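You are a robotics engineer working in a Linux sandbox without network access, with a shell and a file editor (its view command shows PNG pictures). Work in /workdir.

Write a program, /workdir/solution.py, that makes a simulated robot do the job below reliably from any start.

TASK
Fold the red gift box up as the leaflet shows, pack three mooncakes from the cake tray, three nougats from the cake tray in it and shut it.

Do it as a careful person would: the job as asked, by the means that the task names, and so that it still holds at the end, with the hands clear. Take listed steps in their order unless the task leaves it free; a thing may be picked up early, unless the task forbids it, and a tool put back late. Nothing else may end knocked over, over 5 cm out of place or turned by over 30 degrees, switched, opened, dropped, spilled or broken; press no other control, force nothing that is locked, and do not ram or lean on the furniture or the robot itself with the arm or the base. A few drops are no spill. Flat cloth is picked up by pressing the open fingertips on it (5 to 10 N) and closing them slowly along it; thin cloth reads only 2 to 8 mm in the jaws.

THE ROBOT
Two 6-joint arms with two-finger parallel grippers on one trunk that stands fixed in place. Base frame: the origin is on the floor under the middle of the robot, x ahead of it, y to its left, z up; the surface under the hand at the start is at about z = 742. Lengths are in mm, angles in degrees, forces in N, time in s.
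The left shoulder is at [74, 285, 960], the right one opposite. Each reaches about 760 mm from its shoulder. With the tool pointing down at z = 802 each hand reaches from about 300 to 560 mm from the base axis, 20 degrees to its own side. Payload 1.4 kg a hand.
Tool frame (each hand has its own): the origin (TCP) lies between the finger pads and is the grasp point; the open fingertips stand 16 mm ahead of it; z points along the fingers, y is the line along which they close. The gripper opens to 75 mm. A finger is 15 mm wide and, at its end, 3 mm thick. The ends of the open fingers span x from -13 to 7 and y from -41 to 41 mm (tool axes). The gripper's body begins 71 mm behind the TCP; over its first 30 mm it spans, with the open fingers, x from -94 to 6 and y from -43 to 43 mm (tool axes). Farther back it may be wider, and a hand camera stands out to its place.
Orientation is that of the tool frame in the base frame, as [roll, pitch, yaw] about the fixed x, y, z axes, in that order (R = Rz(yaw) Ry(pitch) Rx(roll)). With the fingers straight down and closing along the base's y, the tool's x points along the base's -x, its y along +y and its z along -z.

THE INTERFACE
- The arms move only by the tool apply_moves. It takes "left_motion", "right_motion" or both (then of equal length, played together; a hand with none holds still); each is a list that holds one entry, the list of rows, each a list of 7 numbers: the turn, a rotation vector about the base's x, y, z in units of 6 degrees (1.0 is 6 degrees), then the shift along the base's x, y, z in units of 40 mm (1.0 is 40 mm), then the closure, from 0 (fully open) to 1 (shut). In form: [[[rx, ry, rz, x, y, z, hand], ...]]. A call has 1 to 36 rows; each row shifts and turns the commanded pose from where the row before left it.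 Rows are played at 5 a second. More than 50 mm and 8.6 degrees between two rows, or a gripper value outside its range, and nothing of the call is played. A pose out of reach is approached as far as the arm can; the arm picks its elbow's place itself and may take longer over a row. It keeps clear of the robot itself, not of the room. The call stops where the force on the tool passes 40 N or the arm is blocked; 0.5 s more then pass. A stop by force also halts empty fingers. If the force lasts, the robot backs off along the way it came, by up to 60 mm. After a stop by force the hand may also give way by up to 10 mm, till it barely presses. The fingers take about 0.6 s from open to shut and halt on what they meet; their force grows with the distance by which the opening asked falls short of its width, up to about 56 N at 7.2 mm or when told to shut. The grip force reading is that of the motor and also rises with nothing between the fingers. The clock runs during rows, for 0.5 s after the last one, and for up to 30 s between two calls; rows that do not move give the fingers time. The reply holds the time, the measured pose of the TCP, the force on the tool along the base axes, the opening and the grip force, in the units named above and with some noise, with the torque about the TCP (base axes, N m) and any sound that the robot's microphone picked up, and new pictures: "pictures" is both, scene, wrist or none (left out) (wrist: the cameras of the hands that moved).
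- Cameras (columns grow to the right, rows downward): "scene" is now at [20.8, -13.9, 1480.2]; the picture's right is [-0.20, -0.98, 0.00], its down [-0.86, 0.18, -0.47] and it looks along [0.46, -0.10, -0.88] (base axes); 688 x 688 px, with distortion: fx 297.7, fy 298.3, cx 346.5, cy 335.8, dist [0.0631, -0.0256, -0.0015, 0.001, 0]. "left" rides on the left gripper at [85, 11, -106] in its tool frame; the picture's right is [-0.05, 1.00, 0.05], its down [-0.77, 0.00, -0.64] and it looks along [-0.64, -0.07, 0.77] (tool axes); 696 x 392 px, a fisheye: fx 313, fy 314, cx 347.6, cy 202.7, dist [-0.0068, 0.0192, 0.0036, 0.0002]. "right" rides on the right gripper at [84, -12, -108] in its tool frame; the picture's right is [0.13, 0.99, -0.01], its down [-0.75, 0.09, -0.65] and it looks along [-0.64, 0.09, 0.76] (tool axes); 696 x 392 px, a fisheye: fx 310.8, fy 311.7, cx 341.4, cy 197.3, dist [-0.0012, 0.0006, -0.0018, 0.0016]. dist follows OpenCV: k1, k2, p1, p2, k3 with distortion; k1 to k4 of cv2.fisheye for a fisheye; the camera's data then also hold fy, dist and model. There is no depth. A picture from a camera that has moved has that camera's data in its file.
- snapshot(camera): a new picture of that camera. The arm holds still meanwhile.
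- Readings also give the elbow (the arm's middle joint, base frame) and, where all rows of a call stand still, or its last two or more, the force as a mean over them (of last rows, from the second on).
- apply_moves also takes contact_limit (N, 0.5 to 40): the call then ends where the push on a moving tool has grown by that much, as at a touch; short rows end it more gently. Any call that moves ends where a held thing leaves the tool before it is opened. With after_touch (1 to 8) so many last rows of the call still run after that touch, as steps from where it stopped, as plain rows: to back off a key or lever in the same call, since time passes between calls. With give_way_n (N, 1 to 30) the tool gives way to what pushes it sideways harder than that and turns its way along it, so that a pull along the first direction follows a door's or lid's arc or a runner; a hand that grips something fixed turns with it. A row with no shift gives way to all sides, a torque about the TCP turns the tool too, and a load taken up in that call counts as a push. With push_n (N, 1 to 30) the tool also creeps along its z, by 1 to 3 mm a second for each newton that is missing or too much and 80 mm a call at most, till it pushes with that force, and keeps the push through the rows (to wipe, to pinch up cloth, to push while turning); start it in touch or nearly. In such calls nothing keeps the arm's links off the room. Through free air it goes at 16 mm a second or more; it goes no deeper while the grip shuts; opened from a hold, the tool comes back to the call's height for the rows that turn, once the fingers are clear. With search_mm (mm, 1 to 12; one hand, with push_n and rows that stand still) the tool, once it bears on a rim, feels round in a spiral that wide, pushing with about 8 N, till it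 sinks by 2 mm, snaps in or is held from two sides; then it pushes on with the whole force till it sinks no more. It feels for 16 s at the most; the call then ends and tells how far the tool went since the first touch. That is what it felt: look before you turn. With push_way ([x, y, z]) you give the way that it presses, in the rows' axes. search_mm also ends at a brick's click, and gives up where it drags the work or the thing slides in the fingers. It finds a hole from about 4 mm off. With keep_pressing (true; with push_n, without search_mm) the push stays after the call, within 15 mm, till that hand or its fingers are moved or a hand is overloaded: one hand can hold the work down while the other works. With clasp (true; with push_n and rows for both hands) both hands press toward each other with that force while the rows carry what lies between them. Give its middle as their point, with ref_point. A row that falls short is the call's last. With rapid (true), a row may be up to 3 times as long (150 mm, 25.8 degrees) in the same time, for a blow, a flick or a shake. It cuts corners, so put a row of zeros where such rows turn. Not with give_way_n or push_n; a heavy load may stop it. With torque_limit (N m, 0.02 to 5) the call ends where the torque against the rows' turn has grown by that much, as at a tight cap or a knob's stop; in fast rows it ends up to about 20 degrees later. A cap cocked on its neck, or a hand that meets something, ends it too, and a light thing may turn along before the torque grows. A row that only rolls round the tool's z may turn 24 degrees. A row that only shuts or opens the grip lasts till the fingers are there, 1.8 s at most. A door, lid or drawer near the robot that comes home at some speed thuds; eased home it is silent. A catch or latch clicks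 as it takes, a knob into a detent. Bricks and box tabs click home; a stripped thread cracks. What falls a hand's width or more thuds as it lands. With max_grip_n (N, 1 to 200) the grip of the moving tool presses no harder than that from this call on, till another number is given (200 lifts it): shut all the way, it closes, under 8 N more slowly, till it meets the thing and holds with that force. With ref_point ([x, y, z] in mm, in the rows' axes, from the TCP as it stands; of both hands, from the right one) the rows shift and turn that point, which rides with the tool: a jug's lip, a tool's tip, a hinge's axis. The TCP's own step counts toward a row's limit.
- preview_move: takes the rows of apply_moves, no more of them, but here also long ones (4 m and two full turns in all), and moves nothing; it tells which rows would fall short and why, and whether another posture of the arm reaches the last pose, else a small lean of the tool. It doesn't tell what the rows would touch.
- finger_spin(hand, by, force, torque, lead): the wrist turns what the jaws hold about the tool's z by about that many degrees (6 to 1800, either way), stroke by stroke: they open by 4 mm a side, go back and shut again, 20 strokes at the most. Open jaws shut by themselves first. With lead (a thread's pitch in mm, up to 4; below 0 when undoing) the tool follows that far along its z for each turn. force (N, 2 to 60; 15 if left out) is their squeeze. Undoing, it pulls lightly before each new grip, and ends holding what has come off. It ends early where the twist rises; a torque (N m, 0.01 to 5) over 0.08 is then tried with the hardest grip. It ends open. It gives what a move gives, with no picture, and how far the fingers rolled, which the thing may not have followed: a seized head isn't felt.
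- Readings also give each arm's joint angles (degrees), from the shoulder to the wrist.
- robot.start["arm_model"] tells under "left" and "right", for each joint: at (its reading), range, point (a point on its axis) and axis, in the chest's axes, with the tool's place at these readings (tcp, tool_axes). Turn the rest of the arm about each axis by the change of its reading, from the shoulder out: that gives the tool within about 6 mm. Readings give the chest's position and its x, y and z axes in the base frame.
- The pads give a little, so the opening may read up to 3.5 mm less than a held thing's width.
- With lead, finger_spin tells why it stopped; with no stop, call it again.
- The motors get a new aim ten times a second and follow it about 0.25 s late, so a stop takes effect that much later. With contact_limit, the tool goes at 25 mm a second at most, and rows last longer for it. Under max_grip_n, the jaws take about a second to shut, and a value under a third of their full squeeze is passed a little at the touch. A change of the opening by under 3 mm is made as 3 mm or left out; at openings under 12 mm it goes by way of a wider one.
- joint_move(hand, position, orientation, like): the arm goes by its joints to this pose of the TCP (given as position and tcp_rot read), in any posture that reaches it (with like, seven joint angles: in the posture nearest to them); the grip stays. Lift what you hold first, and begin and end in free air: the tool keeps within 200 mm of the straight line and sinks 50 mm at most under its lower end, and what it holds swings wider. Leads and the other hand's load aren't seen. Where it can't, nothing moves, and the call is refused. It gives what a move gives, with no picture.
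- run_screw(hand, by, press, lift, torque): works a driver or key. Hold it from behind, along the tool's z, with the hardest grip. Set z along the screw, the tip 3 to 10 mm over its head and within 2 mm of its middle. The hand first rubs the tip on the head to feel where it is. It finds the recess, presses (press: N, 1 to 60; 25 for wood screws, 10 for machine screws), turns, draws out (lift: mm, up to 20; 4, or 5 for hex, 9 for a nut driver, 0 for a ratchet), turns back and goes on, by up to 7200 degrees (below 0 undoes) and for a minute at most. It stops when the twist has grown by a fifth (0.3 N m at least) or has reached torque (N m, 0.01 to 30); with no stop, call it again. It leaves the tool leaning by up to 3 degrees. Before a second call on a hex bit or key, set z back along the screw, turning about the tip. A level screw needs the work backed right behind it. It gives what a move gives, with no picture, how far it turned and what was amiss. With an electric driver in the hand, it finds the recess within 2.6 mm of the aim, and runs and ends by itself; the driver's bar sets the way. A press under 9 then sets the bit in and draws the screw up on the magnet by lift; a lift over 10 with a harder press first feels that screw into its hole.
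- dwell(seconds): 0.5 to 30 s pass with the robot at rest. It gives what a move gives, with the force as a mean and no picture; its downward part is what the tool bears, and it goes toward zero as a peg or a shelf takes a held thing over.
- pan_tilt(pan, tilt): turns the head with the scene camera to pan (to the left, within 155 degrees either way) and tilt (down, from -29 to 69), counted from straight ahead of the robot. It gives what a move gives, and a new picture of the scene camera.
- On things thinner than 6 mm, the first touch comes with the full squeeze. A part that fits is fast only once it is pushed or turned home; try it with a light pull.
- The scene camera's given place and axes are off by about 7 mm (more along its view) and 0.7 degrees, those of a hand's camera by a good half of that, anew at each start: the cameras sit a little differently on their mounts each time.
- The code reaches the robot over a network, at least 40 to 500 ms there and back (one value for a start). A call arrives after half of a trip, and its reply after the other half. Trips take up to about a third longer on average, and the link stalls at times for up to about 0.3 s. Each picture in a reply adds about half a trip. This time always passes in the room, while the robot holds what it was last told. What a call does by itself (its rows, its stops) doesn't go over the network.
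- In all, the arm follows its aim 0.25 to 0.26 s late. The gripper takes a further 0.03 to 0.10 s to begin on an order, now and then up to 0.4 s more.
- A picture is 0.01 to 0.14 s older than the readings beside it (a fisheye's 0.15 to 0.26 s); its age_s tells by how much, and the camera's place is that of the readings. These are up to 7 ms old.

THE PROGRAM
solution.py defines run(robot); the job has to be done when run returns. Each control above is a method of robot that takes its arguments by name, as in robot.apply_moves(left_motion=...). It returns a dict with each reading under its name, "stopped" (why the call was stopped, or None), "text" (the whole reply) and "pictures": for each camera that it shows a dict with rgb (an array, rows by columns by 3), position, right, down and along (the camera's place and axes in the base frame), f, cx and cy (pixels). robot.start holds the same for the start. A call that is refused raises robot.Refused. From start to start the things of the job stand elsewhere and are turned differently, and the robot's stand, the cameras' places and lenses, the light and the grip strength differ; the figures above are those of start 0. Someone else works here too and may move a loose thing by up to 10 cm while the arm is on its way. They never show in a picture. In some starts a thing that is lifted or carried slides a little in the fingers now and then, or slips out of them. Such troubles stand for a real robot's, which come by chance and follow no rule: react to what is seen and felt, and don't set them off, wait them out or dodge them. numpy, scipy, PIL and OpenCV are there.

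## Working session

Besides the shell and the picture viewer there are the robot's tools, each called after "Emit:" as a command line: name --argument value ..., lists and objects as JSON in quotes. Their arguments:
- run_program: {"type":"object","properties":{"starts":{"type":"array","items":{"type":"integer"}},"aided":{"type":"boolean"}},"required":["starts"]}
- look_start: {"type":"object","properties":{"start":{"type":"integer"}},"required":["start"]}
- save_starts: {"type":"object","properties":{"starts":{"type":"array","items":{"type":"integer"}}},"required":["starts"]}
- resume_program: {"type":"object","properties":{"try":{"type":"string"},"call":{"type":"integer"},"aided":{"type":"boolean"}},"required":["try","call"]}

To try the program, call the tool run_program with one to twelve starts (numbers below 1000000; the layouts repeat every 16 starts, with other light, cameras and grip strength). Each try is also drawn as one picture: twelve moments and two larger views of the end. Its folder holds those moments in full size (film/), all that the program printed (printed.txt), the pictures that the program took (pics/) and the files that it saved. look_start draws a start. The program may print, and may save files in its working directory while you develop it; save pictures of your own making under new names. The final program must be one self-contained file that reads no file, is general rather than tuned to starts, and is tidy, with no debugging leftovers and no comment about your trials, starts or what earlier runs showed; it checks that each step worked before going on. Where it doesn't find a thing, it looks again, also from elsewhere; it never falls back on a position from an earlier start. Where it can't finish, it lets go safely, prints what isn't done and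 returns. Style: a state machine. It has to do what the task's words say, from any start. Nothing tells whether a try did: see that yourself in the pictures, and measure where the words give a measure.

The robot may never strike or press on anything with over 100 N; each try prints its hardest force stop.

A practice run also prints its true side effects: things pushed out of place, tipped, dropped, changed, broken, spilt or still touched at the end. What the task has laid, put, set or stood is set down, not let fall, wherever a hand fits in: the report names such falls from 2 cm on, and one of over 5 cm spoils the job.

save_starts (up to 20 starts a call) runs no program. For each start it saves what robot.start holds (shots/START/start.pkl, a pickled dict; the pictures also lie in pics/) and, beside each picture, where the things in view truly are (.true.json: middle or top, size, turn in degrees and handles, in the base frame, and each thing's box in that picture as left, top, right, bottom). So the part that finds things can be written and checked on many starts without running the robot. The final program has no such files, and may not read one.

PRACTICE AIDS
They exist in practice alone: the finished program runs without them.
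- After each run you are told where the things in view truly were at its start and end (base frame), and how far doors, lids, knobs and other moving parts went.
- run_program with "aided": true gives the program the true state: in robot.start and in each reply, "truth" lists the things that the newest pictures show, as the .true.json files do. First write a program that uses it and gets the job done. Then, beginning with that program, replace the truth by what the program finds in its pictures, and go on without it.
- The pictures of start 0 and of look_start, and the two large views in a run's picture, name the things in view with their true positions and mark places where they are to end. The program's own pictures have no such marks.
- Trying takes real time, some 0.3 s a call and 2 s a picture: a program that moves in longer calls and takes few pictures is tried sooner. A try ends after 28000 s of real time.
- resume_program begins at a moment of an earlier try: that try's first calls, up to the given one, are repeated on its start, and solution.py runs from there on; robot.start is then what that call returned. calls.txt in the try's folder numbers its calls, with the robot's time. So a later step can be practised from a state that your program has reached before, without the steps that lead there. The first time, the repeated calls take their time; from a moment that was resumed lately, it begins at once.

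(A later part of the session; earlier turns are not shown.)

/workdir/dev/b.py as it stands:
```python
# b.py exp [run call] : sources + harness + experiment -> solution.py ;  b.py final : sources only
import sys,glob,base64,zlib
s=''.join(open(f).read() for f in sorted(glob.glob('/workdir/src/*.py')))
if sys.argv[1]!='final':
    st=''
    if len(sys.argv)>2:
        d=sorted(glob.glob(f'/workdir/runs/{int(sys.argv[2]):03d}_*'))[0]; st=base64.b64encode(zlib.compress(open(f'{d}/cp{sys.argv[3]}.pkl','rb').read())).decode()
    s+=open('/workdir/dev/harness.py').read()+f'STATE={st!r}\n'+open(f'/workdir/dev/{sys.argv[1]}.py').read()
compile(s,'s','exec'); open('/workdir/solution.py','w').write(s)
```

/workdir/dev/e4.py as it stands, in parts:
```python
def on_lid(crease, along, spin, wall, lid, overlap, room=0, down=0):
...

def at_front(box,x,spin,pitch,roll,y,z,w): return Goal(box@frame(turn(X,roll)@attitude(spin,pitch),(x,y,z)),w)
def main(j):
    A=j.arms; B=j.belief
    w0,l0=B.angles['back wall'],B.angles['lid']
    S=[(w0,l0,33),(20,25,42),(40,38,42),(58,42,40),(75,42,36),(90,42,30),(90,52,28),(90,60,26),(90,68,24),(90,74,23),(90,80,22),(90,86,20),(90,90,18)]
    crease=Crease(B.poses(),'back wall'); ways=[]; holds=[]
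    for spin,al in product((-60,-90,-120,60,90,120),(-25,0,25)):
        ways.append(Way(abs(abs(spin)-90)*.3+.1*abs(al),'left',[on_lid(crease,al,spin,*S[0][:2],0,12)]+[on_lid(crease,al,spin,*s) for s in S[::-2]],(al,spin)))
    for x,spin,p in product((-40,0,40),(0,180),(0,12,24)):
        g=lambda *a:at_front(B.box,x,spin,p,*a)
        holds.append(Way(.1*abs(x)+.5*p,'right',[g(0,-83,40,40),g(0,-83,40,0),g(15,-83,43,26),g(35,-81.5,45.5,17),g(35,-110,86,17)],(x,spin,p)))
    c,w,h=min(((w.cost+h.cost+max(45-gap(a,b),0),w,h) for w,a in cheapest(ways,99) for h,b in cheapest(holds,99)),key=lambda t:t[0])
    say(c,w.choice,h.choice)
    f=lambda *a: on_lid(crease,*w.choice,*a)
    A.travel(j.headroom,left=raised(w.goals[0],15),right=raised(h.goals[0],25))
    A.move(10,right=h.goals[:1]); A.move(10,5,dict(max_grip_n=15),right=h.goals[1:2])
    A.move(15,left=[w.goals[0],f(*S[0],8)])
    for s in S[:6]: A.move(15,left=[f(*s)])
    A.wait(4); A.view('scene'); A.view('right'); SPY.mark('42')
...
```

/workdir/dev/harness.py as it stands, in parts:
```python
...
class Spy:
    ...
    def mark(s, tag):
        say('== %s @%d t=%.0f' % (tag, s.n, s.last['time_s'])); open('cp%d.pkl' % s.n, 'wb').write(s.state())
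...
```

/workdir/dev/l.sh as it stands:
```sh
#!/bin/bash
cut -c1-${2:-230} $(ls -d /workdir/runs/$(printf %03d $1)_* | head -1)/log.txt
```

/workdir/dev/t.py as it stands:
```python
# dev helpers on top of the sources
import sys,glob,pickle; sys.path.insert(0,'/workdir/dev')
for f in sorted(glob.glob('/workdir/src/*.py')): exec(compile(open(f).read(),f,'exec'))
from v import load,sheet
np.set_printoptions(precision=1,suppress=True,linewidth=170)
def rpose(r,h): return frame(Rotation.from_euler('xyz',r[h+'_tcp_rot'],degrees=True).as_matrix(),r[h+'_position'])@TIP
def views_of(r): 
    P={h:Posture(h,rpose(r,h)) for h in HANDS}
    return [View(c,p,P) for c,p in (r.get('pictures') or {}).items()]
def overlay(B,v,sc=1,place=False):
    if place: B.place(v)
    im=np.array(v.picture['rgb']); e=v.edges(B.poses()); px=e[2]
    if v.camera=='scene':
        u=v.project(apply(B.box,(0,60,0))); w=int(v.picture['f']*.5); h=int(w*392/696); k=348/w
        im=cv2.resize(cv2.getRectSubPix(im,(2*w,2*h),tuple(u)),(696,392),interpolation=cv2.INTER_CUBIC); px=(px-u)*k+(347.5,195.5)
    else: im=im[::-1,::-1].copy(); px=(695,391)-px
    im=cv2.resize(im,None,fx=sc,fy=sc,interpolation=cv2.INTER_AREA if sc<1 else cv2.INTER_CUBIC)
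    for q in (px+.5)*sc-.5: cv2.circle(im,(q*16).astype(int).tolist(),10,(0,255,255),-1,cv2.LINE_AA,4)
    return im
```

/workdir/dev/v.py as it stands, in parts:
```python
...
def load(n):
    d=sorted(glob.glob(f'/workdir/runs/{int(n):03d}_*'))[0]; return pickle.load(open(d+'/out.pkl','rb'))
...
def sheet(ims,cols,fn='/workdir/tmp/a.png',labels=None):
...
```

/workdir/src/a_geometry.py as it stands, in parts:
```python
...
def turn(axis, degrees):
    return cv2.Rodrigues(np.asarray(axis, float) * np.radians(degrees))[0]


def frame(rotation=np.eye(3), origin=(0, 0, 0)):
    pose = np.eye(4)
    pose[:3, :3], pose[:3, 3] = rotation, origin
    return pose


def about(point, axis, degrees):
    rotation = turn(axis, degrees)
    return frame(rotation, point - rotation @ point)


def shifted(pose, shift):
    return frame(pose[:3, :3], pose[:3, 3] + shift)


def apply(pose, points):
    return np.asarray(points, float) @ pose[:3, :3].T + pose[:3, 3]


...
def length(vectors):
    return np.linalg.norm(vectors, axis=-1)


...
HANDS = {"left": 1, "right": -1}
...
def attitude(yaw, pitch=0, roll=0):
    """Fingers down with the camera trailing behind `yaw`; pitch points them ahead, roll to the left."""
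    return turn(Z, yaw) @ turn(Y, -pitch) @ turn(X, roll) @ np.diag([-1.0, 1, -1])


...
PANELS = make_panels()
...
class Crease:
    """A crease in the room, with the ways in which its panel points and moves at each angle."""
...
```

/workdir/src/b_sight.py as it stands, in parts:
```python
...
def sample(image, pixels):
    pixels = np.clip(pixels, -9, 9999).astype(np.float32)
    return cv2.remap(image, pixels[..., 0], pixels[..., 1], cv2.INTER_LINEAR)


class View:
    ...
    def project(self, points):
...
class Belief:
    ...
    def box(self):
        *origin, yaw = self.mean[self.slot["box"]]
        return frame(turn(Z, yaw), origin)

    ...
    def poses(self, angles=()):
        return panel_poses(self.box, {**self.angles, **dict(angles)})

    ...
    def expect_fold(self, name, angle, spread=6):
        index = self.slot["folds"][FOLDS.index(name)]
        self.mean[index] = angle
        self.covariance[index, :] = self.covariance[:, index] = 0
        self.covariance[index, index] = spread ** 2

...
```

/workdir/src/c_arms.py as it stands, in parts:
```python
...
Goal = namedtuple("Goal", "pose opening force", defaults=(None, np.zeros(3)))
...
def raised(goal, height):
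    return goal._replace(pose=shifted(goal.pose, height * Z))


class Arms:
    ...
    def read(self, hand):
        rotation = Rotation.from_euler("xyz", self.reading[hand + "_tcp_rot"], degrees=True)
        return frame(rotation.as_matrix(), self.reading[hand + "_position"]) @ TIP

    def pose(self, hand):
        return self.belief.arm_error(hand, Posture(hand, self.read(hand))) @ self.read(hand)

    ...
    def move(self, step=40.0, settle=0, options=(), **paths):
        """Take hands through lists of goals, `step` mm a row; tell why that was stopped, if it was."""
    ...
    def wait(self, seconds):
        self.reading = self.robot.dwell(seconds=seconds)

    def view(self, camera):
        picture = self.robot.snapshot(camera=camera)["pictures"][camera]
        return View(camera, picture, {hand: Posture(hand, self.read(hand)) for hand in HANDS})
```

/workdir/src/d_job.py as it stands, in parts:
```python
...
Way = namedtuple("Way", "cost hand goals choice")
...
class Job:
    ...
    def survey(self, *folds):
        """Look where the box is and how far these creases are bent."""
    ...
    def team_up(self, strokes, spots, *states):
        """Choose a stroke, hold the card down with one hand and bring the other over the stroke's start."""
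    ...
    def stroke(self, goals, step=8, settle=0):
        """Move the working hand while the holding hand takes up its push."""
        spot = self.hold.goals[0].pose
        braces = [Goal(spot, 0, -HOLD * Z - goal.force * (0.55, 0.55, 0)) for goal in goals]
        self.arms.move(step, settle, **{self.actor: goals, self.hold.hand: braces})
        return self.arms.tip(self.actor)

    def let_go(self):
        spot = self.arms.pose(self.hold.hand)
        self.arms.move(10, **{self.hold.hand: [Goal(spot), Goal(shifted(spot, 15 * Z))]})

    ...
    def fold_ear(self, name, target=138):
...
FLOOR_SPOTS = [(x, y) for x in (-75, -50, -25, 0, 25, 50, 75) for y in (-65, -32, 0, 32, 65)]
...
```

```bash
cd /workdir && dev/l.sh 81 190 | sed -n '1,32p'; python dev/p.py 81 430-440 -s .5
```

```text
50.87080662897419 (-25, -60) (40, 0, 0)
#419 l[-27.2 312.2 58.1] F(0 0 1) w0 r[40.4 -81.9 67.4] F(0 -0 1) w40 rs=89 rlw=100
#420 r[39.9 -82.4 39.1] F(1 0 1) w40
#421 r[40.0 -83.4 38.6] F(-3 -1 0) w9 rgb=(414, 29, 744, -10, 0) iw=97
#422 l[-26.2 294.0 12.3] F(-1 0 2) w0
#423 l[-25.9 286.5 16.7] F(2 3 -1) w0 rgb=(414, 27, 744, -10, 0) lid=17
#424 l[-24.7 235.4 94.7] F(1 1 -3) w0 rgb=(413, 25, 744, -10, 0) lid=43
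#425 l[-25.2 155.5 151.6] F(0 2 -2) w0 rgb=(413, 26, 746, -9, 1) lid=68
#426 l[-24.4 96.5 169.5] F(5 1 0) w0 rgb=(413, 25, 744, -9, 0) iw=98 lid=91
#427 l[-23.9 47.9 167.9] F(-1 2 0) w0 rgb=(412, 22, 744, -9, 0) lid=90 llw=106 rlw=102
#428 l[-25.4 -1.8 157.4] F(-2 1 1) w0 rgb=(413, 25, 744, -9, 0) lbe=86 rbe=97 bw=7
#429 rbe=96
== 42 @431 t=895
#432 r[40.1 -85.5 38.9] F(-2 -1 -0) w26 wt=81
#433 r[39.5 -82.8 42.9] F(-0 -0 -0) w17 rgb=(415, 29, 744, -10, 0) lbe=85
#434 l[-25.4 -17.8 142.4] F(-3 2 -1) w0
#435 l[-24.0 -30.2 127.7] F(-4 3 1) w0
#436 l[-25.2 -40.4 110.7] F(-5 3 1) w0
#437 l[-24.9 -45.5 95.5] F(-3 2 1) w0
#438 l[-23.5 -49.6 82.2] F(1 0 1) w0
== 80 @440 t=905
#441 r[40.0 -110.7 80.8] F(3 0 -2) w18 rgb=(413, -7, 765, -11, 10)
#442 l[-23.9 -53.5 66.1] F(-3 2 2) w0 rgb=(413, -7, 764, -11, 10)
#443 l[-24.6 -55.6 56.9] F(-4 3 2) w0
#444 l[-24.2 -54.0 53.7] F(-4 3 1) w0
#446 l[-23.7 -48.3 47.3] F(-4 2 1) w0
#448 l[-25.0 -38.9 37.3] F(-5 4 1) w0
#451 lfe=90
== pressed @452 t=917
#453 l[-25.4 -58.0 75.7] F(-0 -0 -2) w0
== end @457 t=923
```

View /workdir/tmp/a.png

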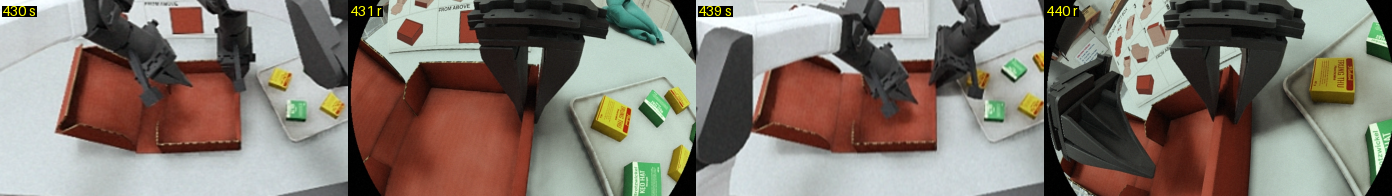

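```bash
cd /workdir && dev/l.sh 76 190 | sed 's/ r\[[^]]*\] F([^)]*) w0//' | sed -n '7,26p'
```

```text
#398
#399 l[-1.9 300.4 10.4] F(6 6 -1) w0 lf=115
#400 l[-6.2 292.6 43.7] F(5 4 -3) w0 lf=108
#401 l[-5.0 279.6 90.7] F(5 3 -2) w0 lf=103
#402 l[-5.2 253.5 131.4] F(-3 0 -2) w0
#403 l[0.0 314.9 81.0] F(5 3 -2) w0
#404 rfe=90 lfe=90
#405 l[2.3 304.4 2.1] F(-1 3 7) w0 lf=104
#406 l[4.0 297.4 15.2] F(4 9 -2) w0 rgb=(415, 24, 744, -10, 0) lf=103 lid=2
#407 l[6.1 280.1 69.7] F(5 12 -0) w0 rgb=(415, 20, 744, -10, 0) lid=15
#408 l[2.0 213.7 135.3] F(-2 1 -1) w0 rgb=(414, 17, 744, -10, 0) lid=37
#409 l[-0.1 162.7 167.9] F(2 2 -2) w0 lid=44
#410 l[-1.1 127.5 179.8] F(4 1 -2) w0 lid=47
#411 l[-1.7 97.4 183.9] F(3 1 0) w0 lid=50
#412 l[-2.3 71.0 182.4] F(1 2 -1) w0 lid=51
#416 l[-2.6 220.8 132.8] F(-3 -0 1) w0 lid=26
#417 l[0.5 263.7 174.7] F(-4 -2 -0) w0
#418
#419 l[-219.8 379.7 168.4] F(-0 -1 1) w75 r[-96.7 -238.9 167.5] F(-1 -1 1) w75
#421 lid=25
```

```bash
cd /workdir
python - <<'E'
s=open('dev/e4.py').read()
s=s.replace("    w0,l0=","    j.fold_ear('left back ear',168); SPY.mark('ear')\n    w0,l0=")
s=s.replace("(20,25,42),(40,38,42),(58,42,40),(75,42,36),(90,42,30),(90,52,28)","(20,25,35),(40,35,36),(58,40,35),(75,42,33),(90,42,29),(90,52,28)")
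s=s.replace("g(35,-81.5,45.5,17),g(35,-110,86,17)","g(35,-83.3,44.7,22),g(35,-88.2,41.3,34),g(35,-110,86,34)").replace("(-60,-90,-120,60,90,120)","(-90,90)")
open('dev/e4.py','w').write(s)
E
python dev/b.py e4 80 418 && python dev/fake.py
```

```text
cpu 6.46832799911499
   plan left [] 12 hold (-25, 0) (-45, 20, 60) 7
   scan left back ear 97.44
== ear @432 t=0
61.12492104403168 (25, -90) (-40, 0, 24)
== 42 @445 t=0
== 80 @454 t=0
== pressed @466 t=0
== end @471 t=0
```

Emit:
resume_program --try "080_start0" --call 418 --aided true

```text
start 0: the program ran to its end; ended at 963 s after 55 calls; force stops 0; side effects: none; picture: runs/082_start0/film.png
truly, at the start (base frame, mm): red gift box middle [425.0, 126.0, 744.0], turned -20.0 degrees; mooncake middle [471.0, -344.0, 756.0], turned 10.0 degrees; red gift box inside top [425.0, 128.0, 745.0], turned -20.0 degrees; mooncake middle [358.0, -272.0, 756.0], turned 133.0 degrees; mooncake middle [450.0, -170.0, 756.0], turned 145.0 degrees; nougat middle [388.0, -363.0, 756.0], turned 123.0 degrees; nougat middle [361.0, -186.0, 756.0], turned -17.0 degrees; nougat middle [459.0, -262.0, 756.0], turned 31.0 degrees; red gift box left front ear middle [265.0, 66.0, 744.0], turned to -0.0 degrees (shut 90.0, open 0.0); cake tray middle [414.0, -260.0, 749.0], turned -167.0 degrees; red gift box wall top middle [375.0, -8.0, 744.0], turned to -0.0 degrees (shut 90.0, open 0.0); red gift box inner wall middle [364.0, -35.0, 744.0], turned to -0.0 degrees (shut 90.0, open 0.0); red gift box front wall middle [385.0, 20.0, 744.0], turned to -0.0 degrees (shut 90.0, open 0.0); red gift box left side middle [305.0, 171.0, 744.0], turned to 0.0 degrees (shut 90.0, open 0.0); red gift box right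 front ear middle [505.0, -24.0, 744.0], turned to 0.0 degrees (shut 90.0, open 0.0); red gift box left back ear middle [344.0, 276.0, 744.0], turned to 0.0 degrees (shut 90.0, open 0.0)
truly, at the end (base frame, mm): red gift box middle [413.0, 28.0, 744.0], turned -10.0 degrees; mooncake middle [471.0, -344.0, 756.0], turned 10.0 degrees; red gift box inside top [414.0, 30.0, 745.0], turned -10.0 degrees; mooncake middle [358.0, -272.0, 756.0], turned 133.0 degrees; mooncake middle [450.0, -170.0, 756.0], turned 145.0 degrees; nougat middle [388.0, -363.0, 756.0], turned 123.0 degrees; nougat middle [361.0, -186.0, 756.0], turned -17.0 degrees; nougat middle [459.0, -262.0, 756.0], turned 31.0 degrees; red gift box wall top middle [399.0, -54.0, 797.0], turned to 81.3 degrees (shut 90.0, open 0.0); red gift box inner wall middle [399.0, -50.0, 772.0], turned to 97.8 degrees (shut 90.0, open 0.0); red gift box front wall middle [398.0, -57.0, 770.0], turned to 89.5 degrees (shut 90.0, open 0.0); red gift box left front ear middle [327.0, -41.0, 771.0], turned to 89.6 degrees (shut 90.0, open 0.0); red gift box right side middle [514.0, 11.0, 771.0], turned to 88.9 degrees (shut 90.0, open 0.0); red gift box left side middle [313.0, 46.0, 771.0], turned to 88.9 degrees (shut 90.0, open 0.0); red gift box right back ear middle [499.0, 95.0, 771.0], turned to 95.9 degrees (shut 90.0, open 0.0); red gift box left back ear middle [354.0, 117.0, 771.0], turned to 102.3 degrees (shut 90.0, open 0.0)
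truly, parts that move: red gift box left front ear turns from 90 (shut) to 0 (open) degrees: -0 at the start, -0 to 89.6 on the way, 89.6 at the end; red gift box wall top turns from 90 (shut) to 0 (open) degrees: -0 at the start, -0 to 83.1 on the way, 81.3 at the end; red gift box inner wall turns from 90 (shut) to 0 (open) degrees: -0 at the start, -0 to 97.8 on the way, 97.8 at the end; red gift box front wall turns from 90 (shut) to 0 (open) degrees: -0 at the start, -0 to 90.2 on the way, 89.5 at the end; red gift box left side turns from 90 (shut) to 0 (open) degrees: 0 at the start, 0 to 89.3 on the way, 88.9 at the end; red gift box right front ear turns from 90 (shut) to 0 (open) degrees: 0 at the start, 0 to 0 on the way, 0 at the end; red gift box left back ear turns from 90 (shut) to 0 (open) degrees: 0 at the start, 0 to 172 on the way, 102.3 at the end; red gift box left lid wing turns from 90 (shut) to 0 (open) degrees: 100.6 at the start, 100.6 to 100.6 on the way, 100.6 at the end
```

```bash
cd /workdir && dev/l.sh 82 190 | sed -n '14,50p'; python dev/p.py 82 446-456 -s .5
```

```text
   scan left back ear 96.0
   fit s0.98 l0.98 r0.91 [409.6  16.9 743.2 -10.9] fw=89 wt=89(83) iw=90(96) lid=15 lf=86 ls=89 lfe=90 lbe=100 llw=100 rs=89 rfe=90 rbe=96 rlw=100
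== ear @434 t=907
60.98918389758994 (25, -90) (-40, 0, 24)
#435 l[24.6 313.0 55.8] F(-0 -1 0) w0 r[-38.0 -83.1 65.3] F(0 -1 1) w40 rlw=100
#436 r[-40.0 -81.2 39.7] F(-1 -2 1) w40
#437 r[-39.6 -82.5 38.7] F(1 -1 -0) w9 rgb=(413, 29, 744, -10, 0) iw=97
#438 l[25.2 293.7 11.8] F(0 0 1) w0
#439 l[23.8 282.5 15.9] F(5 3 -2) w0 lid=17
#440 l[22.9 236.9 103.9] F(2 3 -1) w0 lid=42
#441 l[24.7 162.0 156.1] F(-0 2 -0) w0 rgb=(413, 28, 745, -10, 1) lid=66
#442 l[24.2 96.1 174.5] F(-5 -0 -1) w0 rgb=(413, 28, 744, -10, 0) iw=98 lf=87 lid=52
#443 l[23.4 40.9 171.2] F(-3 1 0) w0
#444 l[24.4 -3.6 157.5] F(1 -0 1) w0
#447 lfe=90
== 42 @447 t=934
#448 r[-40.1 -82.4 38.9] F(-2 -2 0) w26 wt=81
#449 r[-37.8 -81.1 42.6] F(0 -0 1) w23
#450 l[24.4 -21.2 142.1] F(-7 3 -1) w0
#451 l[24.6 -32.9 126.2] F(-6 4 -1) w0
#452 l[24.5 -42.9 109.5] F(-7 4 0) w0
#453 l[23.8 -48.3 96.7] F(-2 2 1) w0
#454 l[24.1 -52.5 81.7] F(4 -1 0) w0
== 80 @456 t=944
#457 r[-39.8 -109.8 83.3] F(3 2 -2) w34
#458 l[25.3 -55.4 67.6] F(-5 3 -0) w0
#459 l[25.2 -58.5 57.5] F(-2 2 1) w0
#460 l[25.4 -55.7 53.8] F(-4 2 0) w0
#462 l[27.4 -49.8 47.7] F(-8 4 1) w0
#464 l[28.3 -42.4 38.8] F(-5 4 1) w0
== pressed @468 t=956
#469 l[24.0 -58.0 74.7] F(0 -1 -1) w0
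== end @473 t=962
```

View /workdir/tmp/a.png

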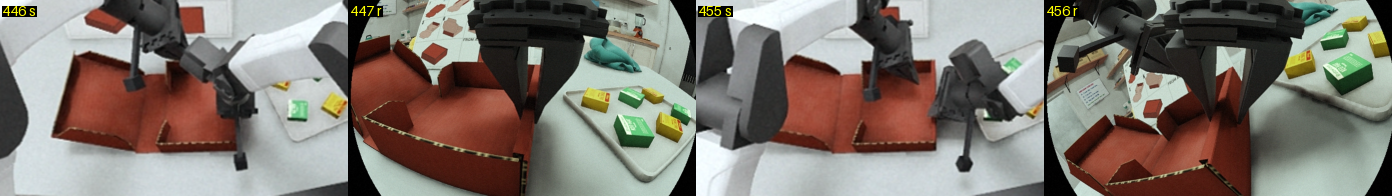

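```bash
cd /workdir
python - <<'E'
s=open('dev/e4.py').read()
s=s.replace("    j.fold_ear('left back ear',168); SPY.mark('ear')\n","")
s=s.replace("def main(j):","def shut(j):")
s=s.replace("(w0,l0,33),(20,25,35),(40,35,36),(58,40,35),(75,42,33),(90,42,29)","(w0,l0,40),(55,8,42),(72,12,42),(88,14,40),(90,28,35),(90,42,31)")
s+='''
def on_wing(box, sign, roll, angle, opening, effort=0):
    wall = box @ about(PANELS["back wall"].hinge, X, angle)
    rotation = box[:3, :3] @ turn(X, angle / 6) @ attitude(-90, 0, roll)
    return Goal(frame(rotation, apply(wall, (93 * sign, 200, 22))), opening, effort * wall[:3, :3] @ (0, 1, 2.5))
def main(j):
    A=j.arms; B=j.belief
    ways=[Way(.5*abs(roll),hand,[on_wing(B.box,sign,roll,a,o,e) for a,o,e in ((0,40,0),(40,0,1),(70,0,1))],(sign,roll)) for hand,sign,roll in product(HANDS,(1,-1),(-10,0,10))]
    for w in ways: w.goals[0]=raised(w.goals[0],20)
    c=j.team_up(ways,FLOOR_SPOTS,{'back wall':70}).choice
    f=lambda *a:on_wing(B.box,*c,*a)
    j.stroke([f(0,40)]); A.move(10,5,dict(max_grip_n=15),**{j.actor:[f(0,0)]})
    for a in range(10,71,15): j.stroke([f(a,0,1)])
    A.wait(6); A.view('scene'); A.view(j.actor)
    j.stroke([f(55,0,.5),f(38,0)]); A.move(10,3,dict(max_grip_n=200),**{j.actor:[f(38,40)]})
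    j.stroke([Goal(shifted(f(38,40).pose,B.box[:3,:3]@(0,-25,50)),40)],20)
    B.expect_fold('back wall',38); B.expect_fold('lid',0)
    j.let_go(); j.survey('back wall'); SPY.mark('raised')
    shut(j)
'''
open('dev/e4.py','w').write(s)
E
python dev/b.py e4 80 391 && python dev/fake.py
```

```text
cpu 2.4076902866363525
   plan left [1, 10] 5 hold (-25, 0) (45, 24, 0) 8
   scan back wall 38.0
== raised @413 t=0
61.17227629816429 (25, -90) (-40, 0, 24)
== 42 @426 t=0
== 80 @435 t=0
== pressed @447 t=0
== end @452 t=0
```

Emit:
resume_program --try "080_start0" --call 391 --aided true

```text
start 0: the program ran to its end; ended at 925 s after 61 calls; force stops 0; side effects: gift lid is still touched; picture: runs/083_start0/film.png
truly, at the start (base frame, mm): red gift box middle [425.0, 126.0, 744.0], turned -20.0 degrees; mooncake middle [471.0, -344.0, 756.0], turned 10.0 degrees; red gift box inside top [425.0, 128.0, 745.0], turned -20.0 degrees; mooncake middle [358.0, -272.0, 756.0], turned 133.0 degrees; mooncake middle [450.0, -170.0, 756.0], turned 145.0 degrees; nougat middle [388.0, -363.0, 756.0], turned 123.0 degrees; nougat middle [361.0, -186.0, 756.0], turned -17.0 degrees; nougat middle [459.0, -262.0, 756.0], turned 31.0 degrees; red gift box left front ear middle [265.0, 66.0, 744.0], turned to -0.0 degrees (shut 90.0, open 0.0); cake tray middle [414.0, -260.0, 749.0], turned -167.0 degrees; red gift box wall top middle [375.0, -8.0, 744.0], turned to -0.0 degrees (shut 90.0, open 0.0); red gift box inner wall middle [364.0, -35.0, 744.0], turned to -0.0 degrees (shut 90.0, open 0.0); red gift box front wall middle [385.0, 20.0, 744.0], turned to -0.0 degrees (shut 90.0, open 0.0); red gift box left side middle [305.0, 171.0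, 744.0], turned to 0.0 degrees (shut 90.0, open 0.0); red gift box right front ear middle [505.0, -24.0, 744.0], turned to 0.0 degrees (shut 90.0, open 0.0); red gift box left back ear middle [344.0, 276.0, 744.0], turned to 0.0 degrees (shut 90.0, open 0.0)
truly, at the end (base frame, mm): red gift box middle [424.0, 3.0, 744.0], turned -29.0 degrees; mooncake middle [467.0, -357.0, 756.0], turned 8.0 degrees; mooncake middle [357.0, -281.0, 756.0], turned 130.0 degrees; mooncake middle [453.0, -182.0, 756.0], turned 143.0 degrees; nougat middle [384.0, -372.0, 756.0], turned 121.0 degrees; nougat middle [364.0, -195.0, 756.0], turned -19.0 degrees; nougat middle [459.0, -274.0, 756.0], turned 29.0 degrees; red gift box lid flap middle [379.0, -80.0, 820.0], turned to -7.8 degrees (shut 90.0, open 0.0); red gift box lid middle [428.0, 10.0, 806.0], turned to 86.4 degrees (shut 90.0, open 0.0); red gift box wall top middle [384.0, -71.0, 797.0], turned to 82.4 degrees (shut 90.0, open 0.0); red gift box front wall middle [382.0, -74.0, 770.0], turned to 89.5 degrees (shut 90.0, open 0.0); red gift box left lid wing middle [343.0, 50.0, 786.0], turned to 100.4 degrees (shut 90.0, open 0.0); red gift box back wall middle [466.0, 80.0, 770.0], turned to 87.2 degrees (shut 90.0, open 0.0); red gift box left side middle [335.0, 51.0, 770.0], turned to 89.5 degrees (shut 90.0, open 0.0); red gift box left back ear middle [401.0, 111.0, 771.0], turned to 89.4 degrees (shut 90.0, open 0.0); cake tray middle [414.0, -271.0, 749.0], turned -170.0 degrees
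truly, parts that move: red gift box left front ear turns from 90 (shut) to 0 (open) degrees: -0 at the start, -0 to 89.7 on the way, 89.6 at the end; red gift box wall top turns from 90 (shut) to 0 (open) degrees: -0 at the start, -0 to 83.1 on the way, 82.4 at the end; red gift box inner wall turns from 90 (shut) to 0 (open) degrees: -0 at the start, -0 to 97.8 on the way, 96.8 at the end; red gift box front wall turns from 90 (shut) to 0 (open) degrees: -0 at the start, -0 to 90.3 on the way, 89.5 at the end; red gift box left side turns from 90 (shut) to 0 (open) degrees: 0 at the start, 0 to 89.5 on the way, 89.5 at the end; red gift box right front ear turns from 90 (shut) to 0 (open) degrees: 0 at the start, 0 to 0 on the way, 0 at the end; red gift box left back ear turns from 90 (shut) to 0 (open) degrees: 0 at the start, 0 to 89.4 on the way, 89.4 at the end; red gift box left lid wing turns from 90 (shut) to 0 (open) degrees: 100.7 at the start, 100.4 to 100.7 on the way, 100.4 at the end
```

```bash
cd /workdir && dev/l.sh 83 190 | sed 's/ r\[[^]]*\] F([^)]*) w0//' | sed -n '7,52p'; python dev/p.py 83 405-406 425-435 -s .5
```

```text
#397 l[93.1 199.3 23.3] F(-2 0 -0) w3
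#398 l[93.4 196.2 41.2] F(-1 -1 -5) w3 lid=-5
#399 l[93.7 179.1 67.3] F(-6 3 -4) w3 rlw=99
#400 l[92.9 158.6 86.5] F(-5 4 -6) w3 rgb=(412, 27, 744, -10, 0) lid=-6
#401 l[91.7 134.0 103.6] F(-6 6 -8) w3 rgb=(412, 27, 745, -10, 1) rlw=98 lbe=87 lid=-8
#402 l[91.9 106.0 111.7] F(-2 6 -6) w3 rgb=(412, 25, 745, -10, 1) lbe=88
#406 l[92.4 156.2 84.0] F(-4 1 -0) w3 rgb=(411, 25, 744, -10, 0) rlw=100 lbe=86 lid=6
#407 l[92.4 159.8 85.7] F(-1 1 -1) w40 lid=-1
#408 l[92.3 138.7 137.1] F(-8 5 -1) w40 bw=27 rs=89
#409 rgb=(411, 24, 744, -10, 0)
#410 l[-217.7 377.9 171.6] F(-1 -1 1) w73 r[-96.6 -241.3 168.9] F(-0 -1 1) w75
   scan back wall 28.0
   fit s0.98 l0.92 r0.91 [407.6  14.3 743.2 -11.2] fw=89 wt=89(83) iw=90(96) bw=27 lf=85 ls=89 lfe=90 lbe=84 llw=100 rs=89 rfe=90 rbe=96 rlw=100
== raised @413 t=869
61.23401685463597 (25, -90) (-40, 0, 24)
#414 l[23.6 296.2 106.3] F(-1 -0 1) w0 r[-40.2 -81.6 66.7] F(2 2 -1) w40
#415 r[-39.7 -83.3 39.5] F(-1 -0 2) w40
#416 r[-40.1 -83.8 39.2] F(-1 0 0) w9 rgb=(410, 26, 744, -10, 0) iw=97
#417 l[23.4 275.5 55.8] F(0 -0 1) w0
#418 l[21.7 264.1 61.8] F(-4 -1 0) w0 iw=98
#419 l[24.0 171.8 151.7] F(3 1 -2) w0 lid=5
#420 l[23.8 117.4 170.0] F(1 1 -2) w0 rgb=(410, 25, 744, -10, 0) lid=7
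#421 l[25.2 65.8 175.1] F(1 1 -1) w0 lid=11
#422 l[24.4 29.7 170.0] F(-5 2 -0) w0 rgb=(410, 24, 745, -10, 0) lid=26
#423 l[25.8 5.6 157.2] F(1 6 5) w0 rgb=(411, 19, 744, -11, 0) lid=36 lf=76
#426 lfe=90
== 42 @426 t=896
#427 r[-42.4 -89.3 38.3] F(-4 -4 0) w26 rgb=(411, 16, 744, -14, 0) wt=81
#428 r[-41.8 -86.7 41.9] F(2 1 -1) w23 rgb=(411, 13, 744, -17, 0) lf=73
#429 l[26.8 -18.3 141.6] F(-5 3 1) w0 rgb=(413, 12, 744, -18, 0) lid=47
#430 l[24.9 -30.9 126.1] F(-0 2 2) w0 lid=56
#431 l[24.0 -38.1 116.7] F(-3 9 11) w0 rgb=(414, 11, 744, -19, 0) lid=60 llw=100
#432 l[24.8 -40.8 111.3] F(-0 16 24) w0 rgb=(415, 6, 744, -20, 0) wt=82 lid=67 lf=69
#433 l[21.5 -41.1 103.5] F(6 20 33) w0 rgb=(414, 6, 744, -20, 0) lid=68 lf=68
== 80 @435 t=905
#436 r[-57.5 -132.6 66.3] F(-1 -2 -5) w34 rgb=(418, -2, 744, -27, 0) lid=78 lf=26 iw=97
#437 l[31.0 -55.6 68.9] F(1 1 4) w0 rgb=(426, 4, 744, -28, 0) lid=86 lf=-43 bw=89
#438 l[29.9 -58.3 60.4] F(-3 4 4) w0 rgb=(426, 3, 744, -28, 0) lid=89 lf=-58 bw=90
#439 l[29.8 -58.0 57.5] F(-5 4 3) w0 lid=90 lf=-60
#441 l[30.4 -55.9 55.2] F(-3 3 7) w0 lid=92 lf=-61 bw=89
#443 l[30.3 -54.9 53.1] F(4 -1 14) w0 lf=-66 fw=89
#444 lid=93 rs=90
#445 fw=90
#446 fw=89
#447 lf=-64 bw=88
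== pressed @447 t=917
```

View /workdir/tmp/a.png

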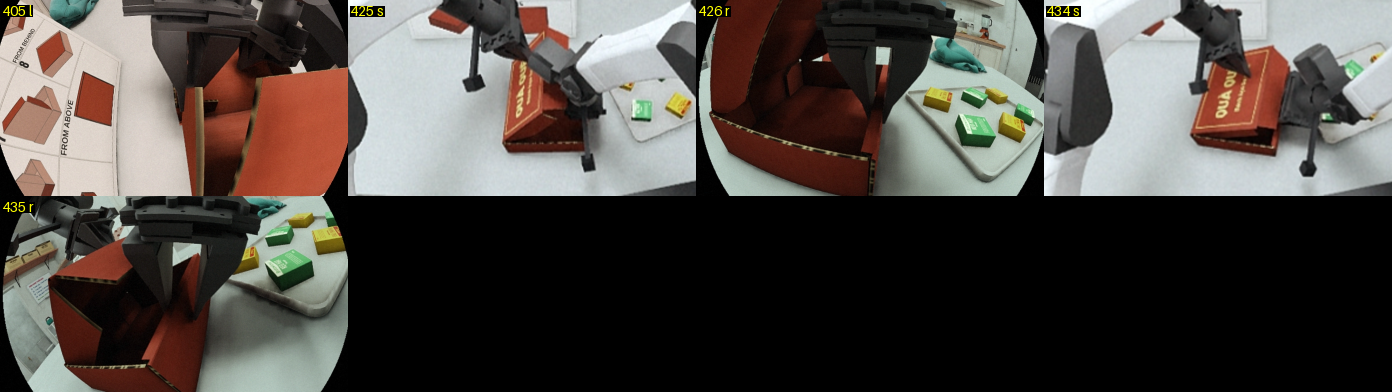

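```bash
cd /workdir
python - <<'E'
s=open('dev/e4.py').read()
s=s.replace("S[:6]","S[:4]").replace("S[6:11]","S[4:11]")
s=s.replace("g(15,-83,43,26),g(35,-83.3,44.7,22),g(35,-88.2,41.3,34),g(35,-110,86,34)","g(15,-83,45,24),g(28,-82.5,45.7,16),g(28,-86.5,43.6,25),g(28,-112,90,25)")
s+="main=shut\n"
open('dev/e4.py','w').write(s)
E
python dev/b.py e4 83 413 && python dev/fake.py
```

```text
cpu 0.3817312717437744
61.23401685463597 (25, -90) (-40, 0, 24)
== 42 @424 t=0
== 80 @435 t=0
== pressed @447 t=0
== end @452 t=0
```

Emit:
resume_program --try "083_start0" --call 413 --aided true

```text
start 0: the program ran to its end; ended at 925 s after 39 calls; force stops 0; side effects: gift lid is still touched; picture: runs/084_start0/film.png
truly, at the start (base frame, mm): red gift box middle [425.0, 126.0, 744.0], turned -20.0 degrees; mooncake middle [471.0, -344.0, 756.0], turned 10.0 degrees; red gift box inside top [425.0, 128.0, 745.0], turned -20.0 degrees; mooncake middle [358.0, -272.0, 756.0], turned 133.0 degrees; mooncake middle [450.0, -170.0, 756.0], turned 145.0 degrees; nougat middle [388.0, -363.0, 756.0], turned 123.0 degrees; nougat middle [361.0, -186.0, 756.0], turned -17.0 degrees; nougat middle [459.0, -262.0, 756.0], turned 31.0 degrees; red gift box left front ear middle [265.0, 66.0, 744.0], turned to -0.0 degrees (shut 90.0, open 0.0); cake tray middle [414.0, -260.0, 749.0], turned -167.0 degrees; red gift box wall top middle [375.0, -8.0, 744.0], turned to -0.0 degrees (shut 90.0, open 0.0); red gift box inner wall middle [364.0, -35.0, 744.0], turned to -0.0 degrees (shut 90.0, open 0.0); red gift box front wall middle [385.0, 20.0, 744.0], turned to -0.0 degrees (shut 90.0, open 0.0); red gift box left side middle [305.0, 171.0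, 744.0], turned to 0.0 degrees (shut 90.0, open 0.0); red gift box right front ear middle [505.0, -24.0, 744.0], turned to 0.0 degrees (shut 90.0, open 0.0); red gift box left back ear middle [344.0, 276.0, 744.0], turned to 0.0 degrees (shut 90.0, open 0.0)
truly, at the end (base frame, mm): red gift box middle [429.0, -5.0, 744.0], turned -22.0 degrees; mooncake middle [466.0, -353.0, 756.0], turned 9.0 degrees; mooncake middle [354.0, -279.0, 756.0], turned 131.0 degrees; mooncake middle [449.0, -179.0, 756.0], turned 144.0 degrees; nougat middle [383.0, -370.0, 756.0], turned 122.0 degrees; nougat middle [360.0, -193.0, 756.0], turned -18.0 degrees; nougat middle [457.0, -271.0, 756.0], turned 30.0 degrees; red gift box lid middle [432.0, 3.0, 806.0], turned to 86.1 degrees (shut 90.0, open 0.0); red gift box lid flap middle [394.0, -91.0, 824.0], turned to -15.4 degrees (shut 90.0, open 0.0); red gift box wall top middle [398.0, -82.0, 797.0], turned to 81.3 degrees (shut 90.0, open 0.0); red gift box inner wall middle [399.0, -79.0, 772.0], turned to 97.9 degrees (shut 90.0, open 0.0); red gift box front wall middle [397.0, -85.0, 770.0], turned to 89.5 degrees (shut 90.0, open 0.0); red gift box left lid wing middle [343.0, 32.0, 787.0], turned to 100.5 degrees (shut 90.0, open 0.0); red gift box back wall middle [461.0, 77.0, 770.0], turned to 87.1 degrees (shut 90.0, open 0.0); red gift box left side middle [334.0, 33.0, 770.0], turned to 89.7 degrees (shut 90.0, open 0.0); red gift box left back ear middle [392.0, 99.0, 770.0], turned to 89.4 degrees (shut 90.0, open 0.0)
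truly, parts that move: red gift box left front ear turns from 90 (shut) to 0 (open) degrees: -0 at the start, -0 to 89.6 on the way, 89.6 at the end; red gift box wall top turns from 90 (shut) to 0 (open) degrees: -0 at the start, -0 to 83.1 on the way, 81.3 at the end; red gift box inner wall turns from 90 (shut) to 0 (open) degrees: -0 at the start, -0 to 97.9 on the way, 97.9 at the end; red gift box front wall turns from 90 (shut) to 0 (open) degrees: -0 at the start, -0 to 90 on the way, 89.5 at the end; red gift box left side turns from 90 (shut) to 0 (open) degrees: 0 at the start, 0 to 89.7 on the way, 89.7 at the end; red gift box right front ear turns from 90 (shut) to 0 (open) degrees: 0 at the start, 0 to 0 on the way, 0 at the end; red gift box left back ear turns from 90 (shut) to 0 (open) degrees: 0 at the start, 0 to 89.4 on the way, 89.4 at the end; red gift box left lid wing turns from 90 (shut) to 0 (open) degrees: 100.7 at the start, 100.5 to 100.7 on the way, 100.5 at the end
```

```bash
cd /workdir && dev/l.sh 84 190 | sed -n '9,26p'; python dev/p.py 84 434-435 -s .8
```

```text
#421 l[25.4 65.8 175.1] F(2 -0 1) w0 lid=11
#423 bw=90
#424 lfe=90
== 42 @424 t=893
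#425 r[-40.7 -84.2 38.5] F(1 2 0) w26 rgb=(412, 16, 745, -13, 1) wt=81 lid=7
#426 r[-40.3 -85.9 44.0] F(1 0 0) w16 rgb=(416, 20, 752, -15, 6) lid=6
#427 l[26.2 28.5 170.4] F(-4 2 1) w0 rgb=(433, 10, 769, -26, 17) lid=9 llw=100
#428 l[21.7 0.2 156.0] F(-7 4 0) w0 rgb=(434, 10, 773, -27, 19) lid=33
#429 l[22.1 -1.2 137.2] F(-3 13 6) w0 rgb=(433, 3, 762, -24, 12) lid=39 bw=91 lf=68
#430 l[23.0 0.1 114.6] F(2 14 7) w0 rgb=(431, -3, 749, -23, 4) lid=46
#431 l[23.4 -25.0 101.6] F(-1 6 2) w0 rgb=(429, -5, 745, -22, 1) lid=62 lf=-30
#432 l[23.2 -37.0 93.1] F(-5 7 4) w0 lid=70 lf=-51
#433 l[23.5 -43.5 80.6] F(-4 5 5) w0 rgb=(428, -5, 744, -22, 0) lid=77 lf=-69
== 80 @435 t=906
#436 r[-42.0 -116.7 87.1] F(2 1 -2) w25 lf=-49
#437 l[23.2 -51.3 68.6] F(-6 7 4) w0 rgb=(427, -6, 744, -21, 0) lid=84 lf=-66
#438 l[23.3 -53.6 59.8] F(-2 6 5) w0 rgb=(427, -7, 744, -21, 0) lid=89 lf=-72 rs=89
#439 l[23.7 -53.2 57.2] F(8 -0 7) w0 lid=90 lf=-75
```

View /workdir/tmp/a.png

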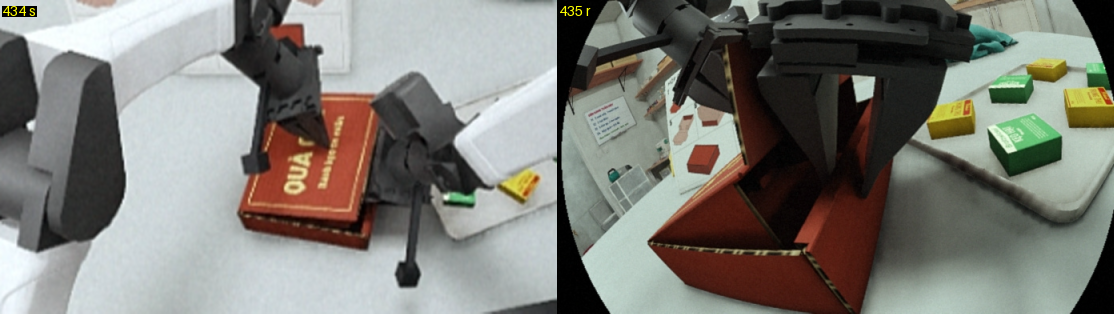

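```bash
cd /workdir
python - <<'E'
s=open('dev/e4.py').read()
s=s[:s.index('def at_front')]+'''
def main(j):
    A=j.arms; B=j.belief; crease=Crease(B.poses(),'back wall')
    p=A.pose('right'); A.move(20,right=[Goal(p),Goal(shifted(p,30*Z)),Goal(shifted(p,(-20,-120,60)))])
    g=on_lid(crease,0,-90,90,90,18).pose
    q=frame(turn(crease.axis,22)@g[:3,:3],g[:3,3]-3*Z)
    A.move(left=[Goal(g,0,-4*Z),Goal(q,0,-4*Z)])
    for d in (8,12,16,20,25,30):
        A.move(left=[Goal(shifted(q,-4*Z),0,-d*Z)]); A.wait(2)
    A.view('right'); A.wait(10)
    A.move(10,left=[Goal(q),Goal(shifted(q,25*Z))]); A.wait(3); A.view('right')
'''
open('dev/e6.py','w').write(s)
E
python dev/b.py e6 79 471 && python dev/fake.py
```

```text
cpu 0.06157970428466797
== end @490 t=0
```

Emit:
resume_program --try "079_start0" --call 471 --aided true

```text
start 0: the program ran to its end; ended at 992 s after 19 calls; force stops 0; side effects: gift lid is still touched; picture: runs/085_start0/film.png
truly, at the start (base frame, mm): red gift box middle [425.0, 126.0, 744.0], turned -20.0 degrees; mooncake middle [471.0, -344.0, 756.0], turned 10.0 degrees; red gift box inside top [425.0, 128.0, 745.0], turned -20.0 degrees; mooncake middle [358.0, -272.0, 756.0], turned 133.0 degrees; mooncake middle [450.0, -170.0, 756.0], turned 145.0 degrees; nougat middle [388.0, -363.0, 756.0], turned 123.0 degrees; nougat middle [361.0, -186.0, 756.0], turned -17.0 degrees; nougat middle [459.0, -262.0, 756.0], turned 31.0 degrees; red gift box left front ear middle [265.0, 66.0, 744.0], turned to -0.0 degrees (shut 90.0, open 0.0); cake tray middle [414.0, -260.0, 749.0], turned -167.0 degrees; red gift box wall top middle [375.0, -8.0, 744.0], turned to -0.0 degrees (shut 90.0, open 0.0);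 red gift box inner wall middle [364.0, -35.0, 744.0], turned to -0.0 degrees (shut 90.0, open 0.0); red gift box front wall middle [385.0, 20.0, 744.0], turned to -0.0 degrees (shut 90.0, open 0.0); red gift box left side middle [305.0, 171.0, 744.0], turned to 0.0 degrees (shut 90.0, open 0.0); red gift box right front ear middle [505.0, -24.0, 744.0], turned to 0.0 degrees (shut 90.0, open 0.0); red gift box left back ear middle [344.0, 276.0, 744.0], turned to 0.0 degrees (shut 90.0, open 0.0)
truly, at the end (base frame, mm): red gift box middle [415.0, 17.0, 744.0], turned -11.0 degrees; mooncake middle [471.0, -344.0, 756.0], turned 10.0 degrees; mooncake middle [358.0, -272.0, 756.0], turned 133.0 degrees; mooncake middle [450.0, -170.0, 756.0], turned 145.0 degrees; nougat middle [388.0, -363.0, 756.0], turned 123.0 degrees; nougat middle [361.0, -186.0, 756.0], turned -17.0 degrees; nougat middle [459.0, -262.0, 756.0], turned 31.0 degrees; red gift box lid flap middle [402.0, -52.0, 799.0], turned to 102.6 degrees (shut 90.0, open 0.0); red gift box wall top middle [399.0, -65.0, 797.0], turned to 83.0 degrees (shut 90.0, open 0.0); red gift box inner wall middle [400.0, -61.0, 772.0], turned to 96.2 degrees (shut 90.0, open 0.0); red gift box lid middle [416.0, 25.0, 809.0], turned to 84.1 degrees (shut 90.0, open 0.0); red gift box front wall middle [399.0, -68.0, 770.0], turned to 89.5 degrees (shut 90.0, open 0.0); red gift box left lid wing middle [323.0, 36.0, 789.0], turned to 100.5 degrees (shut 90.0, open 0.0); red gift box right side middle [514.0, -1.0, 770.0], turned to 89.9 degrees (shut 90.0, open 0.0); red gift box left side middle [315.0, 36.0, 770.0], turned to 89.6 degrees (shut 90.0, open 0.0); red gift box back wall middle [431.0, 104.0,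 770.0], turned to 87.4 degrees (shut 90.0, open 0.0)
truly, parts that move: red gift box left front ear turns from 90 (shut) to 0 (open) degrees: -0 at the start, -0 to -0 on the way, -0 at the end; red gift box wall top turns from 90 (shut) to 0 (open) degrees: -0 at the start, -0 to 83.1 on the way, 83 at the end; red gift box inner wall turns from 90 (shut) to 0 (open) degrees: -0 at the start, -0 to 96.2 on the way, 96.2 at the end; red gift box front wall turns from 90 (shut) to 0 (open) degrees: -0 at the start, -0 to 90.5 on the way, 89.5 at the end; red gift box left side turns from 90 (shut) to 0 (open) degrees: 0 at the start, 0 to 89.6 on the way, 89.6 at the end; red gift box right front ear turns from 90 (shut) to 0 (open) degrees: 0 at the start, 0 to 0 on the way, 0 at the end; red gift box left back ear turns from 90 (shut) to 0 (open) degrees: 0 at the start, 0 to 0 on the way, 0 at the end; red gift box left lid wing turns from 90 (shut) to 0 (open) degrees: 100.6 at the start, 100.5 to 104.3 on the way, 100.5 at the end
```

```bash
cd /workdir && dev/l.sh 85 190
```

```text
#472 r[-79.0 -207.9 114.4] F(-0 2 -3) w0
#473 l[4.1 -56.1 51.9] F(5 -4 2) w0 rgb=(415, 17, 744, -10, 0) lf=102
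#474 l[3.2 -56.7 50.1] F(-5 5 8) w0 lf=103
#476 l[2.8 -57.2 49.0] F(-4 4 13) w0
#478 l[2.9 -57.4 48.3] F(2 -2 18) w0 lf=104
#480 l[2.8 -56.9 47.4] F(-4 3 20) w0 lf=105
#482 l[3.2 -56.1 46.0] F(-4 2 27) w0 lf=106 llw=101
#484 l[1.8 -54.7 44.2] F(-1 -0 30) w0 lid=93 rlw=101
#486 rlw=102 llw=102
#487 lf=108 rlw=104 llw=104
#488 l[-0.6 -58.1 80.4] F(-7 6 -0) w0 rgb=(415, 17, 744, -11, 0) lf=103 lid=84 rlw=100 llw=101
#489 llw=100
== end @490 t=992
```

```bash
cd /workdir
cat > tmp/c1.py <<'E'
exec(open('/workdir/dev/p.py').read().split("if __name__")[0])
import json
ims=[]
for k in range(16):
    st=pickle.load(open(f'/workdir/shots/{k}/start.pkl','rb'))
    T={}
    for f in glob.glob(f'/workdir/shots/{k}/pics/*.true.json'):
        for t in json.load(open(f)) if isinstance(json.load(open(f)),list) else json.load(open(f))['things']: T[t['name'],tuple(t.get('centre',()))]=t
    best={}
    for v in views_of(st):
        if v.camera=='scene': continue
        for (n,c),t in T.items():
            if n in('nougat','mooncake'):
                u=v.project(np.array(c,float)); d=length(np.array(c)-v.pose[:3,3])
                if 45<u[0]<650 and 35<u[1]<350 and sample(v.clear,u[None,None])[0,0]>.9 and (n not in best or d<best[n][0]): best[n]=(d,v,u)
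    for n,(d,v,u) in best.items():
        w=int(313*95/d); ims.append(cv2.resize(cv2.getRectSubPix(np.array(v.picture['rgb']),(w,w),tuple(u))[::-1,::-1],(170,170),interpolation=cv2.INTER_CUBIC))
sheet(ims[:24],8)
E
python tmp/c1.py
```

```text
(no output)
```

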